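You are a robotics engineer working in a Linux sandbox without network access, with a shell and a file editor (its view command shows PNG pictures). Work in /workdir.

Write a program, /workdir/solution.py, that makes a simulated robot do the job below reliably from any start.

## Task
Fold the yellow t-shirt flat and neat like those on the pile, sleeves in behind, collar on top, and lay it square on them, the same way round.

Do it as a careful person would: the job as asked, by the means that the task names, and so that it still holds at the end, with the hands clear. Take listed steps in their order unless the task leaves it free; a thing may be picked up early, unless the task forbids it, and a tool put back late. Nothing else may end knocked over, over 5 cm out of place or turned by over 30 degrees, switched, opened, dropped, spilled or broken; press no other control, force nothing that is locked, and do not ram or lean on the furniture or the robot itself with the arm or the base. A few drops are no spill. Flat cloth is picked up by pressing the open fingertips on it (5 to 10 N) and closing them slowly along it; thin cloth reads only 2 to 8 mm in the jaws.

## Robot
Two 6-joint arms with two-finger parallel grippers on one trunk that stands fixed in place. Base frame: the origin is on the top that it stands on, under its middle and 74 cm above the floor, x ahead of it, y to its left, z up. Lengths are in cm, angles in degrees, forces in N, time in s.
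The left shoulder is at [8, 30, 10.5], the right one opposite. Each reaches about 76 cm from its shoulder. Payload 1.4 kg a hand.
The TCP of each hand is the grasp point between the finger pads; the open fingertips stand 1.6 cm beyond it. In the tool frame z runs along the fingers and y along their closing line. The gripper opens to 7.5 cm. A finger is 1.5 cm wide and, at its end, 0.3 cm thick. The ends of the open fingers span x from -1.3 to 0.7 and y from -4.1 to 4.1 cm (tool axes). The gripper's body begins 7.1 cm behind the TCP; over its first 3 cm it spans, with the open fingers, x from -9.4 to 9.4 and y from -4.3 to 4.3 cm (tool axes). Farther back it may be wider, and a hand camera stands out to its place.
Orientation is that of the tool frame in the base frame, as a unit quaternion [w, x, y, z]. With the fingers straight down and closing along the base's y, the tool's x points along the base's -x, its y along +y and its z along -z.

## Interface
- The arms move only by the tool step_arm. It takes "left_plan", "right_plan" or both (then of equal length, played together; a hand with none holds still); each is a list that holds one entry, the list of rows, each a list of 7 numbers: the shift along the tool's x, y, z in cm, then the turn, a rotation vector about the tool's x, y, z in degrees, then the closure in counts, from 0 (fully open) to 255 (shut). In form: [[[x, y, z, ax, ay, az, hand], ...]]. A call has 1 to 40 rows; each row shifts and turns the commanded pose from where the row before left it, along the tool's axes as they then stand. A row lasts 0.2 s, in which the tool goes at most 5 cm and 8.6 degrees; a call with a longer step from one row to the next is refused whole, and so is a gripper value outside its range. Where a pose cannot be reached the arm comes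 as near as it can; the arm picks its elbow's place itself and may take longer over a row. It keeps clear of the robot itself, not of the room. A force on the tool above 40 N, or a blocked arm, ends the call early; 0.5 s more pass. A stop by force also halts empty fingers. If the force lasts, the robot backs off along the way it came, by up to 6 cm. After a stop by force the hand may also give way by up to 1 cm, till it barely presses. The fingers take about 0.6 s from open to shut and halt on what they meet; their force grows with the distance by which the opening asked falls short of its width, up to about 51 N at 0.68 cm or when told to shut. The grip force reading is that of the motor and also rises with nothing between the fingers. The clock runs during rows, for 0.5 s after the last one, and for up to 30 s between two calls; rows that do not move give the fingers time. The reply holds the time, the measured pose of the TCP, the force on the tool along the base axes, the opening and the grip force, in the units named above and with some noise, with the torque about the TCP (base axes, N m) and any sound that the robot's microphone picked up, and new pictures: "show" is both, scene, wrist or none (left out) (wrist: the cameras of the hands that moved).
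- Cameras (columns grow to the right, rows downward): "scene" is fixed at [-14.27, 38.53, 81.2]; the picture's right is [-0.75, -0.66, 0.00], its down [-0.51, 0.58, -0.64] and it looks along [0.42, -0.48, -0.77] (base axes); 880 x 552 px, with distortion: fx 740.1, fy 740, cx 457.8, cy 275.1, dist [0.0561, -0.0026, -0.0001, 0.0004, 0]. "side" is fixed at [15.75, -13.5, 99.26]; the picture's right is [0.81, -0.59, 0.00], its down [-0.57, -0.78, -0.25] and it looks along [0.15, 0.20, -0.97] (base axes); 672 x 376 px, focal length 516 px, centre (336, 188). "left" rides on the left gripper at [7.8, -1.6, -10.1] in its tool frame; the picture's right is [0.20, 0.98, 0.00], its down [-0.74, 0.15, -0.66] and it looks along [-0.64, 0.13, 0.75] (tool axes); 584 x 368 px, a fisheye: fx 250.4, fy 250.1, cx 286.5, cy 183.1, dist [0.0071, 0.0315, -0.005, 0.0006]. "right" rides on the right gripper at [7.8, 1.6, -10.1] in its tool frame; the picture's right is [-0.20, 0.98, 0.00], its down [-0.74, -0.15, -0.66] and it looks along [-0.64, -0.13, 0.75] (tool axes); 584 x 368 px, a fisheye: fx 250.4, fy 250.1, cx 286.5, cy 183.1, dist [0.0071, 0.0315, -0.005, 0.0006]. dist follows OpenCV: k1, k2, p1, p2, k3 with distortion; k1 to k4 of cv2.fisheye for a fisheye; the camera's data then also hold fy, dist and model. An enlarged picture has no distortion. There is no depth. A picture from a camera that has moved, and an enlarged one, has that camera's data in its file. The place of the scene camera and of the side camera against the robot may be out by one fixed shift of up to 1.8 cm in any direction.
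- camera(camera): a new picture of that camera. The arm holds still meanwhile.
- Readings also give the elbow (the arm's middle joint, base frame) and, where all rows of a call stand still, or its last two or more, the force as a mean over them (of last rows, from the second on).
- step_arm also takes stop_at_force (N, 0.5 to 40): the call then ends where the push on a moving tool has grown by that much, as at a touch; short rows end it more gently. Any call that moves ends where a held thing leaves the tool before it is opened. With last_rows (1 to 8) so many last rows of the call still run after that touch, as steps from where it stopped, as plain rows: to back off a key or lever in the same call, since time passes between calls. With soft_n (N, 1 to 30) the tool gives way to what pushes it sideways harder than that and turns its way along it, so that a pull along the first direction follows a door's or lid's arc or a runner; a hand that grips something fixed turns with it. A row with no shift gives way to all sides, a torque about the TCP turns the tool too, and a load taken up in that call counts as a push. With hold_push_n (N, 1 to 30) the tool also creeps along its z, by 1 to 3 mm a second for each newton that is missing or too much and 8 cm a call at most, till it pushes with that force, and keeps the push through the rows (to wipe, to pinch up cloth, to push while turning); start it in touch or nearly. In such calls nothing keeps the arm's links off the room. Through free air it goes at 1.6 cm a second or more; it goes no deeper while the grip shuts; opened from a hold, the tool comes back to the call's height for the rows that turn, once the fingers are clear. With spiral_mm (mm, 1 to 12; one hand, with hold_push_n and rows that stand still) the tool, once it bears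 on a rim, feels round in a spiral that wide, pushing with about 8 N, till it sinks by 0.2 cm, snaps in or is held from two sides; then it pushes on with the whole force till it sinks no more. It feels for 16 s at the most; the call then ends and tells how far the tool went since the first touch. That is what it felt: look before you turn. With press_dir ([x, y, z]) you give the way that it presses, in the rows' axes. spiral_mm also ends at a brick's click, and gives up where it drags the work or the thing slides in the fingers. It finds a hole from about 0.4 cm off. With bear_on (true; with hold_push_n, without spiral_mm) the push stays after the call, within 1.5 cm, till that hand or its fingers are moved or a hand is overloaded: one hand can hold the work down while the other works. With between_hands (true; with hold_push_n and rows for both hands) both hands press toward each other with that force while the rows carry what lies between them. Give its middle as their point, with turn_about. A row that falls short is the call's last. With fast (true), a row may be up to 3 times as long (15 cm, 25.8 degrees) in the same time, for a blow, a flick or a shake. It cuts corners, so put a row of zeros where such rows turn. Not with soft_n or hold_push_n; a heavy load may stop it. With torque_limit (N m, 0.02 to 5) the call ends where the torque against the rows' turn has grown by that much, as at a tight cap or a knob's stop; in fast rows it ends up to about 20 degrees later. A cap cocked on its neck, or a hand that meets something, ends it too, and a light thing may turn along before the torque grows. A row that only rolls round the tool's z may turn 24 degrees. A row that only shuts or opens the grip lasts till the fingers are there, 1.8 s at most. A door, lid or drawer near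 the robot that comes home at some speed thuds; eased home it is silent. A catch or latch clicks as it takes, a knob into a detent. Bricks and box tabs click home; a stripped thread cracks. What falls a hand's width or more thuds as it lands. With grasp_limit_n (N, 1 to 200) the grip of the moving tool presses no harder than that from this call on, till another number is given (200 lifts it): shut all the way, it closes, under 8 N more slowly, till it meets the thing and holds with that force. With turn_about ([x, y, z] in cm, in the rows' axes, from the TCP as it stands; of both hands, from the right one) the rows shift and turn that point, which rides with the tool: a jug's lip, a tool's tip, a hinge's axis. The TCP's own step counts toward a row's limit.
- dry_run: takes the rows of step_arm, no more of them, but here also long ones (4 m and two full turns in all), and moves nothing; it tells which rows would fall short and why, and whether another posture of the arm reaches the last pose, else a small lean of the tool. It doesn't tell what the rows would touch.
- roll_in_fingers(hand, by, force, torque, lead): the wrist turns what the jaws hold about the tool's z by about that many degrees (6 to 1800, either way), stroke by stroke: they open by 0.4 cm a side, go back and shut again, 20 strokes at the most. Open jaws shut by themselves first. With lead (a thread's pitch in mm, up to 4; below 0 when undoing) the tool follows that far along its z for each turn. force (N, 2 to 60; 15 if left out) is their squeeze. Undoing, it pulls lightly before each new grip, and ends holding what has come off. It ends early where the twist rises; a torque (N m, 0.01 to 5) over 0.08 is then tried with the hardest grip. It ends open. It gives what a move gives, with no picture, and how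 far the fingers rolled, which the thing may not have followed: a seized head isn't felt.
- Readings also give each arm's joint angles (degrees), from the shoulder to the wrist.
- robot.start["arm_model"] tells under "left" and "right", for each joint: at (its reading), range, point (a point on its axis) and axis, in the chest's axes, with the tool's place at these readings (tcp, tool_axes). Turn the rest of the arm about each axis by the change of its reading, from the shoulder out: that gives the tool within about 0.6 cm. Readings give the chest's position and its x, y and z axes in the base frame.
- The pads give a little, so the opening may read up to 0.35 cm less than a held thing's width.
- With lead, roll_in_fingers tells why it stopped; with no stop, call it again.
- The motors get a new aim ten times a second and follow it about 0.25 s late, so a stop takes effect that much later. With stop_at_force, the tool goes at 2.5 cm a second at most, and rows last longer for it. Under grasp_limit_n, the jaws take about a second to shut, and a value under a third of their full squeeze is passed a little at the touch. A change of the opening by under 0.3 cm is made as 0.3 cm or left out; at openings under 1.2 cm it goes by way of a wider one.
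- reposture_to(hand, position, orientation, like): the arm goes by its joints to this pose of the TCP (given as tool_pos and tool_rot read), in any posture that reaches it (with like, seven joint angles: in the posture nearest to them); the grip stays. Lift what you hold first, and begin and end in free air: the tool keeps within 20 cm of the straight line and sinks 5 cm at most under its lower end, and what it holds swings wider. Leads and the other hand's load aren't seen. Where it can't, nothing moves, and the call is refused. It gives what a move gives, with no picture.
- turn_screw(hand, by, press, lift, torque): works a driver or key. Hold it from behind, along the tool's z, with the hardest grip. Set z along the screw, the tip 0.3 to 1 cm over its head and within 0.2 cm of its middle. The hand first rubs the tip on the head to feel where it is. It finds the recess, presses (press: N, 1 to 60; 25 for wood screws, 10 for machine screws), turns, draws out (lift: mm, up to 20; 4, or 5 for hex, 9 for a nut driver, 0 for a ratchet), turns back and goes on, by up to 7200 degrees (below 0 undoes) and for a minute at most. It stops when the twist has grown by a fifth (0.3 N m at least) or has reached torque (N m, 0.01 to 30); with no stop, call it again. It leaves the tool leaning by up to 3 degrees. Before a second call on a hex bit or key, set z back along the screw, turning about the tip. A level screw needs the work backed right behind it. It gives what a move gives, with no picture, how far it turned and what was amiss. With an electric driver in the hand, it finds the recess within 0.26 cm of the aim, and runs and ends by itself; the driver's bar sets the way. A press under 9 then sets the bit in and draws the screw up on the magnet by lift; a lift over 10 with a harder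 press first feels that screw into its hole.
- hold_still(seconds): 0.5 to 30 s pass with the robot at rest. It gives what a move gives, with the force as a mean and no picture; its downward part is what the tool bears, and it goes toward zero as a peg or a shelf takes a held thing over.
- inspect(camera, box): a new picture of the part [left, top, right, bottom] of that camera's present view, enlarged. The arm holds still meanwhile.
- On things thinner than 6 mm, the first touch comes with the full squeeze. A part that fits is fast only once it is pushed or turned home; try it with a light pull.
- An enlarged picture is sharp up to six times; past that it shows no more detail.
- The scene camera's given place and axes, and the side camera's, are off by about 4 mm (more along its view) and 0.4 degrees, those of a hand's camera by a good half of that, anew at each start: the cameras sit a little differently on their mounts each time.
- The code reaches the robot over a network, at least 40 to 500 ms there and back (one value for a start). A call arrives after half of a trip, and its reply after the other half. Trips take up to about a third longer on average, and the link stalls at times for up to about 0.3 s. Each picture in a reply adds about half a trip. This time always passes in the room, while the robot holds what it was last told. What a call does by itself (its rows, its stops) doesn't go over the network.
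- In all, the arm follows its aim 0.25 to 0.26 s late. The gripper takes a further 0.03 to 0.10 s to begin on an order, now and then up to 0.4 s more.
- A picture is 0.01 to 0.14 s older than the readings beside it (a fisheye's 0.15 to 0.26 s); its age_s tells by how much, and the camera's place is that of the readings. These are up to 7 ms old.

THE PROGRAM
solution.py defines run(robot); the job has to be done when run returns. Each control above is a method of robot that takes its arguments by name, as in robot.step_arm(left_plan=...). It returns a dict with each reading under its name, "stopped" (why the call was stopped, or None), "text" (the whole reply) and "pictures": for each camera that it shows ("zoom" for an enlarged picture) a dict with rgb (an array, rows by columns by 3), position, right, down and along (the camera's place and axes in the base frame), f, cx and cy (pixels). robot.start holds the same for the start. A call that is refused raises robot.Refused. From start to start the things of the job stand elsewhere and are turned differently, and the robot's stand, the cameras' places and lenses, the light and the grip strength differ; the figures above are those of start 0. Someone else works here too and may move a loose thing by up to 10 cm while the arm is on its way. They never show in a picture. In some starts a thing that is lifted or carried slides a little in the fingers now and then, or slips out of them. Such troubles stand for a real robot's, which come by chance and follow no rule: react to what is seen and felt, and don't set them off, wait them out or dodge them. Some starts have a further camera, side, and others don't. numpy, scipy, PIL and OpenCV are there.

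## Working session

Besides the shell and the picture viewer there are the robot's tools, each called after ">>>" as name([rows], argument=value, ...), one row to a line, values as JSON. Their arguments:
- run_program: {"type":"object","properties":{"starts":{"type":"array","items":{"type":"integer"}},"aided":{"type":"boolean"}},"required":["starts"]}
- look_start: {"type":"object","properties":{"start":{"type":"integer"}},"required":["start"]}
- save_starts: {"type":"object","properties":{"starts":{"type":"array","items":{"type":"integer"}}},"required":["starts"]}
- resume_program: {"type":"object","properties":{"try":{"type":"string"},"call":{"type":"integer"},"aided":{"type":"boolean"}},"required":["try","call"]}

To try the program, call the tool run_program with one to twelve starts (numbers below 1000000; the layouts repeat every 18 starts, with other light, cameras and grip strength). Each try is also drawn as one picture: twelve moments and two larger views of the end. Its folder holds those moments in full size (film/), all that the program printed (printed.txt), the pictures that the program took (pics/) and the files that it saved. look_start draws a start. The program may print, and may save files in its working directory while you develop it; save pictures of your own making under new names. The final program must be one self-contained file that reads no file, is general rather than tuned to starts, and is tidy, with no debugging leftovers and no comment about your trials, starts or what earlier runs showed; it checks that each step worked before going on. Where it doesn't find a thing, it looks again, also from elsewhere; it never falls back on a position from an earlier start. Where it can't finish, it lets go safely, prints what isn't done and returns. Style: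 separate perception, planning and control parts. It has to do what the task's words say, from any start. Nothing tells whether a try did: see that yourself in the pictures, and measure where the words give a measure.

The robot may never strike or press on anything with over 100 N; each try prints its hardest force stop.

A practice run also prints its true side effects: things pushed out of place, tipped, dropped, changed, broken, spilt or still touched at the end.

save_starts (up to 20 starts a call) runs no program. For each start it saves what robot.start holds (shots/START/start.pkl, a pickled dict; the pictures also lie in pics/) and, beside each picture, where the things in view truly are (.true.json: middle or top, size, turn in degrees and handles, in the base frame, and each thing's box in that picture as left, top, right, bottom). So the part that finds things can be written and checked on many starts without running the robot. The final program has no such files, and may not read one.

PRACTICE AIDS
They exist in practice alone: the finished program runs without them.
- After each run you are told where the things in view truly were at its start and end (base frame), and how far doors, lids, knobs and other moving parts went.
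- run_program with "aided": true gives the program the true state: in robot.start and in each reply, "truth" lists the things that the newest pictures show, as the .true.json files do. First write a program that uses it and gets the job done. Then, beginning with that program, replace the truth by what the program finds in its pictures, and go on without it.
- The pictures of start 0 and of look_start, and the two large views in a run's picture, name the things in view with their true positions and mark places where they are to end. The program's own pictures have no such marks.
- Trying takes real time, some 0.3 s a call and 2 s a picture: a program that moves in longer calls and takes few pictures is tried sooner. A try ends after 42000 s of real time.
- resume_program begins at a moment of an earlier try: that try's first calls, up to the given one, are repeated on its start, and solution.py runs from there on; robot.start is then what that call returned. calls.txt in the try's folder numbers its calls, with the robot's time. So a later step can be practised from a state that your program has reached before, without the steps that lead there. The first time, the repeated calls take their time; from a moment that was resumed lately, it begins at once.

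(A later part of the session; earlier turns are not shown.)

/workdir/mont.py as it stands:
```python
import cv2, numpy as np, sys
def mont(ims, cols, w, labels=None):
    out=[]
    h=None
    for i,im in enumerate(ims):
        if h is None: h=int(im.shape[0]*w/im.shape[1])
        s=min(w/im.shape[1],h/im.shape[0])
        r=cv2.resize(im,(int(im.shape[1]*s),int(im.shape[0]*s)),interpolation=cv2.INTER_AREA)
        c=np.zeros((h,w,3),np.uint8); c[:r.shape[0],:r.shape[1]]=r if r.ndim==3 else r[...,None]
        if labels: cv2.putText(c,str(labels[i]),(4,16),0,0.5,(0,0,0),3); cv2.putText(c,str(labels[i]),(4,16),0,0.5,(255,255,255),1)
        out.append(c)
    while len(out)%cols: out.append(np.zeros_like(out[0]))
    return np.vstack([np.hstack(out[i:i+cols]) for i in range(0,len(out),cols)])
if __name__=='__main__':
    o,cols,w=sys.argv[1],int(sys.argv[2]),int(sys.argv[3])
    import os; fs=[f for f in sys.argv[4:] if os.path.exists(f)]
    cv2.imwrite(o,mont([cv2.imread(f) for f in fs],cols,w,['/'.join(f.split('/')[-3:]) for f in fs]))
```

```bash
cd /workdir && python mont.py tmp/a.jpg 3 480 runs/027_start26/s0[1-4].jpg runs/029_start26/s0[34].jpg; grep -vE "picture" runs/027_start26/log.txt | cut -c1-200 | tail -42
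```

```text
t=115.3 rows 10 sim 2.7 real 12 
    left aim [ 31.   42.   14.  -10.    0.    0.    4.5] err [-0.1 -0.1 -0.1] w 4.49 F [-3.5, 0.1, -1.7]
    right aim [ 31.  -42.   14.   10.    0.    0.    4.5] err [-0.1  0.1 -0.1] w 4.47 F [-2.5, 0.3, -2.0]
      truth [[21.4, 19.2, 0.7], [38.8, 20.3, 0.2], [47.8, -12.7, 0.1], [28.7, -14.1, 0.8]] neck [23.8, -22.5, 0.2] open 0.75 top 2.5
== s02 first []
== s03 grasps [(array([46.2, -9.4]), -179, 5.5), (array([38.3, 17.9]), -179, 5.0)]
NOTE [array([ 38.3,  17.9,   0. , -88.6,   0. ,  -0. ,   5. ]), array([ 46.2,  -9.4,   0. , 101.4,  -0. ,   0. ,   5.5])] {'left': np.float64(8.393264891920392), 'right': np.float64(22.77583566050003)
t=118.5 rows 8 sim 3.2 real 2 
    left aim [ 38.3  17.9   2.5 -88.6   0.   -0.    5. ] err [-0.3 -0.2  0.8] w 5.08 F [-0.1, -0.5, 1.2]
    right aim [ 46.2  -9.4   2.5 101.4  -0.    0.    5.5] err [-0.5  0.2  0.9] w 5.32 F [-0.6, 0.7, 0.9]
t=125.6 rows 7 sim 7.1 real 61 
    left aim [ 38.3  17.9   3.  -88.6   0.   -0.    0. ] err [-0.1  0.1 -1.1] w 0.29 F [0.8, -0.1, -0.9]
    right aim [ 46.2  -9.4   3.  101.4  -0.    0.    0. ] err [0.3 0.3 0.2] w 0.33 F [-3.2, -1.0, -0.7]
      truth [[23.5, 19.9, 0.9], [38.4, 19.8, 2.4], [48.3, -11.6, 3.8], [31.3, -13.3, 0.8]] neck [26.7, -21.7, 0.2] open 0.73 top 5.6
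t=128.6 rows 12 sim 3.0 real 23 
    left aim [ 29.9  17.7   1.8 -88.6  20.    0.5   0. ] err [-0.5  0.1 -0.3] w 0.29 F [3.0, -2.6, -0.2]
    right aim [ 23.4 -10.    1.8 101.4  20.    0.5   0. ] err [-0.4 -0.  -0.4] w 0.33 F [1.5, 3.1, 0.0]
      truth [[23.5, 19.9, 0.9], [29.8, 20.4, 1.7], [24.5, -13.4, 2.8], [31.2, -13.3, 0.5]] neck [26.7, -21.8, 0.2] open 0.5 top 3.4
t=131.4 rows 10 sim 2.8 real 13 
    left aim [ 31.   42.   14.  -10.    0.    0.    4.5] err [ 0.1  0.4 -0.1] w 4.36 F [-2.7, 0.2, -2.0]
    right aim [ 31.  -42.   14.   10.    0.    0.    4.5] err [ 0.2 -0.4 -0.4] w 4.53 F [-2.6, 0.1, -1.9]
      truth [[23.5, 19.9, 0.9], [28.3, 20.3, 1.9], [22.8, -12.7, 3.3], [31.2, -13.3, 0.5]] neck [26.7, -21.8, 0.2] open 0.5 top 3.3
   slab [ 25.7 -22.5] 90.4 strip 42.8x17.2 tp0.5 sk-0.1 ov0.7 f0.98 c-1.0
== s04 strip []
t=133.4 rows 5 sim 2.0 real 1 
    left aim [25.4 19.3  2.5  0.4  0.   0.   6. ] err [-0.8  0.3  0.7] w 5.96 F [-0.1, 0.5, 1.3]
t=136.2 rows 7 sim 2.8 real 17 
    left aim [25.4 19.3  3.   0.4  0.   0.   0. ] err [ 0.  -0.3 -0.5] w 0.22 F [-0.3, 0.4, -1.2]
      truth [[24.0, 20.9, 3.6], [28.1, 20.1, 3.8], [22.7, -10.6, 3.3], [31.2, -11.7, 0.5]] neck [26.3, -20.2, 0.2] open 0.49 top 4.6
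t=138.6 rows 9 sim 2.4 real 17 
    left aim [25.5 -0.5  9.   0.4  0.  -0.   0. ] err [ 0.2 -0.1  0.3] w 0.22 F [-1.6, 3.8, -1.6]
      truth [[25.2, 0.4, 10.3], [29.1, 1.2, 10.4], [22.8, -10.5, 3.3], [31.2, -11.5, 0.5]] neck [26.4, -20.0, 0.2] open 0.36 top 11.5
      truth [[25.0, 0.6, 10.3], [29.0, 1.4, 10.5], [22.8, -10.5, 3.3], [31.2, -11.5, 0.5]] neck [26.4, -20.0, 0.2] open 0.36 top 11.6
t=141.0 rows 8 sim 2.4 real 17 
    left aim [ 25.6 -15.5   2.5   0.4  -0.1  10.    0. ] err [-0.   0.2  1.6] w 0.22 F [-1.5, 1.5, 0.6]
      truth [[24.2, -14.4, 3.2], [29.0, -12.9, 4.9], [22.2, -11.1, 2.8], [31.2, -11.6, 0.5]] neck [26.4, -20.0, 0.2] open 0.28 top 6.3
      truth [[24.3, -14.5, 3.1], [29.1, -13.0, 4.9], [22.2, -11.1, 2.8], [31.2, -11.6, 0.5]] neck [26.4, -20.0, 0.2] open 0.28 top 6.3
t=144.7 rows 13 sim 3.7 real 15 
    left aim [ 31.   42.   14.  -10.    0.    0.    4.5] err [-0.1  0.   0.1] w 4.53 F [2.8, 1.2, 1.5]
      truth [[24.6, -14.1, 2.9], [28.9, -14.5, 2.4], [22.1, -11.0, 2.8], [31.2, -11.6, 0.5]] neck [26.4, -20.0, 0.2] open 0.28 top 6.0
   slab [ 26.1 -20.6] 91.5 packet 23.9x17.1 tp-0.5 sk0.4 ov0.3 f0.96 c-0.2
== s05 packet []
```

View /workdir/tmp/a.jpg

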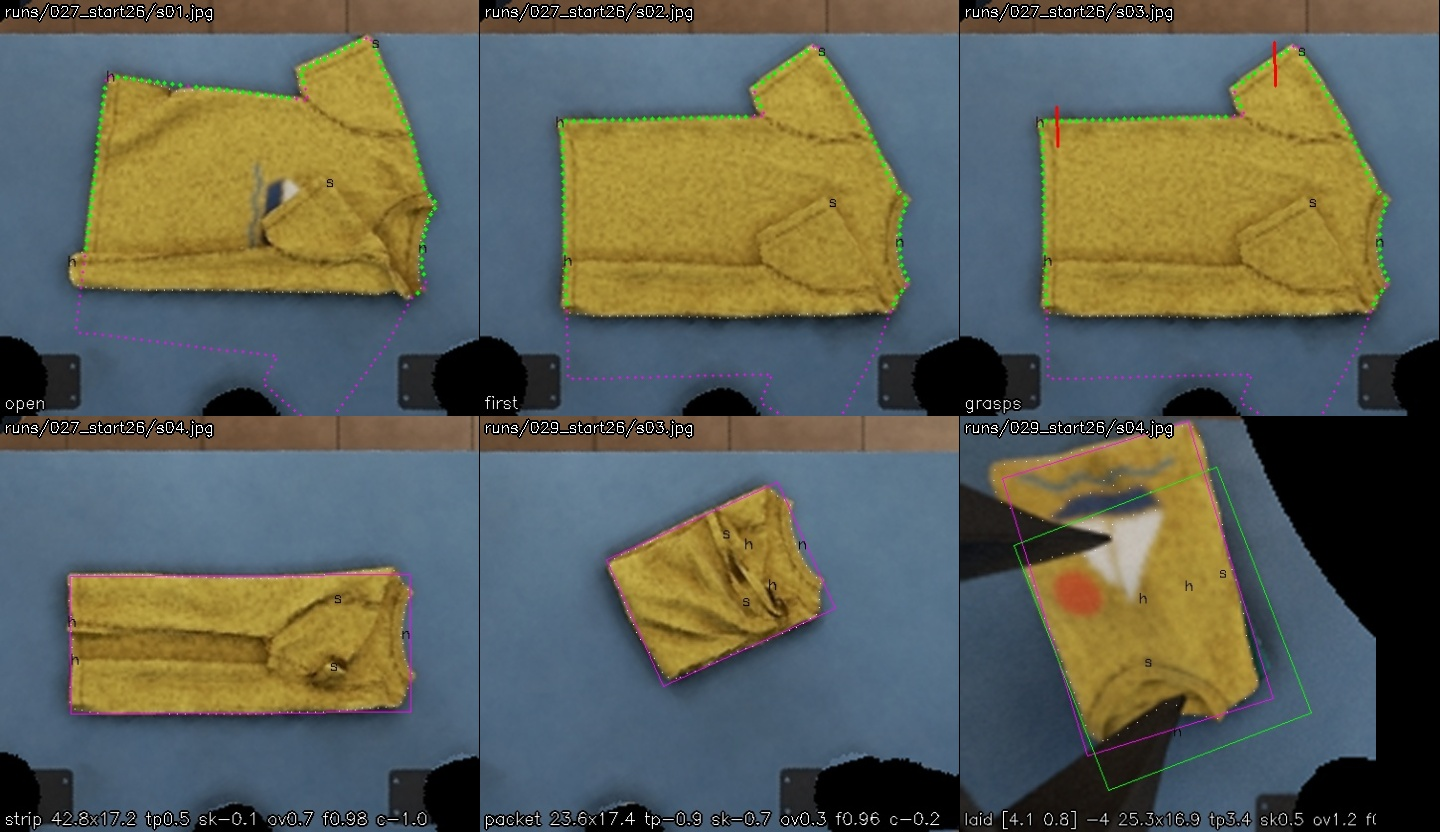

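```bash
cd /workdir && grep -h "== s.. pile" runs/016_*/log.txt runs/017_*/log.txt | cut -c1-60 | paste - - - | head -20; for d in runs/016_* runs/017_*; do echo -n "${d#runs/}: "; grep "^==" $d/log.txt | awk '{printf "%s ", $3}'; echo; done; grep -B8 -A12 "out of reach" runs/017_start39/log.txt | grep -v picture | cut -c1-260 | head -50
```

```text
== s01 pile 56 0.80 [-0.6  1.2] 3.7 []	== s11 pile 52 0.75 [-0.2  1.3] 4.1 []	== s01 pile 48 0.60 [-0.1  0.6] -1.0 []
== s02 pile 48 0.58 [-0.   0.5] -2.0 []	== s03 pile 48 0.60 [-0.1  0.5] -1.6 []	== s04 pile 48 0.59 [-0.1  0.5] -1.8 []
== s05 pile 31 0.31 [-2.9 -3.9] 89.1 []	== s06 pile 42 0.51 [-0.3  1. ] 0.2 []	== s07 pile 49 0.67 [-1.   0.7] 2.1 []
== s17 pile 51 0.70 [-0.3  0.7] -1.8 []	== s01 pile 54 0.74 [ 1.1 -1.8] 2.8 []	== s11 pile 47 0.62 [ 0.3 -1.2] 4.1 []
== s01 pile 54 0.77 [-0.  -2.2] -1.4 []	== s01 pile 50 0.65 [1.1 0.6] -1.5 []	== s12 pile 51 0.74 [ 0.4 -0.6] -5.5 []
== s01 pile 46 0.63 [-0.6  3.3] 2.3 []	== s14 pile 50 0.69 [-0.5  3.2] 0.9 []	== s01 pile 48 0.56 [0.4 2. ] 2.7 []
== s02 pile 50 0.69 [0.2 1.8] 0.4 []	== s01 pile 47 0.56 [ 0.3 -0.1] -0.5 []	== s02 pile 47 0.55 [ 0.5 -0.1] -0.3 []
== s03 pile 46 0.55 [ 0.5 -0.1] -0.2 []	== s04 pile 47 0.57 [ 0.5 -0.2] -0.5 []	== s05 pile 33 0.42 [ 1.  -0.9] 1.2 []
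== s06 pile 46 0.54 [ 0.6 -0.3] -1.9 []	== s07 pile 46 0.55 [ 0.5 -0.2] -0.9 []	== s08 pile 46 0.54 [ 0.6 -0.1] -1.3 []
== s09 pile 47 0.66 [-0.5 -0.1] 3.1 []	== s18 pile 49 0.67 [-0.1  0.6] 1.1 []	== s01 pile 52 0.74 [0.2 0.6] 1.4 []
== s16 pile 54 0.78 [0.1 1.1] 1.0 []	== s01 pile 57 0.83 [0.7 0.4] 4.7 []	== s01 pile 52 0.70 [-0.3  1.5] 2.9 []
== s01 pile 54 0.80 [-2.4  1.6] 3.2 []	== s13 pile 54 0.78 [-2.1  2.2] 3.6 []	
016_start26: strip packet 
017_start30: pile corner corner corner corner side fold fold strip packet pile hover laid stroked 
017_start31: pile pile pile pile pile pile pile corner corner corner side fold fold fold strip packet pile hover laid stroked 
017_start32: pile corner corner corner side side fold fold strip packet pile hover laid stroked 
017_start33: pile corner corner corner corner corner corner side side side side side side side side side side side side side side 
017_start34: pile corner corner corner corner side side fold fold strip packet pile hover laid stroked 
017_start35: pile corner corner corner side side side fold side fold fold strip packet pile hover laid stroked 
017_start36: pile pile corner corner corner side side side side side side side corner corner side 
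017_start37: pile pile pile pile pile pile pile pile pile corner corner corner side fold fold strip packet pile hover laid stroked 
017_start38: pile corner corner corner side corner corner corner corner corner side side fold strip packet pile hover laid stroked 
017_start39: pile corner corner corner side side fold strip 
017_start40: pile corner corner corner corner corner corner side corner corner fold strip packet corner corner corner corner 
017_start41: pile corner corner corner side side side side fold fold strip packet pile hover laid stroked 
t=116.8 rows 7 sim 7.1 real 111 
    left aim [37.2 -0.8  3.   3.8 -7.5 -0.5  0. ] err [-0.1 -0.1 -1. ] w 0.51 F [4.6, -3.0, -0.2]
    right aim [26.2 -1.6  3.   3.8 44.9  3.   0. ] err [-0.  -0.1 -0.6] w 0.61 F [-0.2, 0.1, -2.5]
      truth [[35.2, 18.1, 0.2], [23.2, 17.0, 0.2], [38.0, -7.9, 0.1], [27.2, -11.5, 0.9]] neck [31.0, -19.0, 0.2] open 0.45 top 4.0
t=121.6 rows 20 sim 4.8 real 74 
    left aim [32.7 21.9  2.  18.8 -1.4 -0.5  0. ] err [-0.8 -0.6 -0. ] w 0.48 F [1.7, -0.8, 1.5]
    right aim [22.2 18.3  2.  18.8 48.3 16.5  0. ] err [-0.1 -0.7  0.8] w 0.61 F [-1.0, -3.0, 0.6]
      truth [[41.0, 6.0, 0.5], [26.3, 3.0, 1.5], [26.6, 7.9, 0.7], [30.4, 6.9, 1.2]] neck [32.4, 2.0, 0.5] open 0.26 top 4.0
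t=122.9 rows 12 sim 1.3 real 21  right hand out of reach, approached as far as the arm can: row 3 (row 3: the arm would meet the other arm; short by 2.4 cm and 0.0 degrees)
    left aim [ 31.   42.   14.  -10.    0.    0.    4.5] err [  0.9 -16.7 -10. ] w 3.5 F [0.9, -0.2, 0.4]
    right aim [ 31.  -42.   14.   10.    0.    0.    4.5] err [ -9.4  62.1 -10.7] w 3.47 F [0.3, -5.9, -0.8]
      truth [[40.5, 5.5, 0.4], [25.8, 3.7, 1.5], [26.4, 8.6, 0.7], [30.0, 7.3, 1.1]] neck [31.7, 2.2, 0.3] open 0.28 top 3.8
t=125.8 rows 8 sim 2.9 real 39 
    left aim [ 31.   42.   14.  -10.    0.    0.    4.5] err [-0.3  0.1 -0.2] w 4.59 F [-1.0, -0.8, -2.1]
    right aim [ 31.  -42.   14.   10.    0.    0.    4.5] err [-0.6  0.5 -0.1] w 4.49 F [-2.6, 1.0, -2.5]
      truth [[33.3, -8.5, -73.8], [53.9, 9.9, -73.0], [41.6, -14.8, -73.3], [38.1, -8.6, -73.5]] neck [46.9, -19.9, -73.7] open 0.31 top -69.3
```

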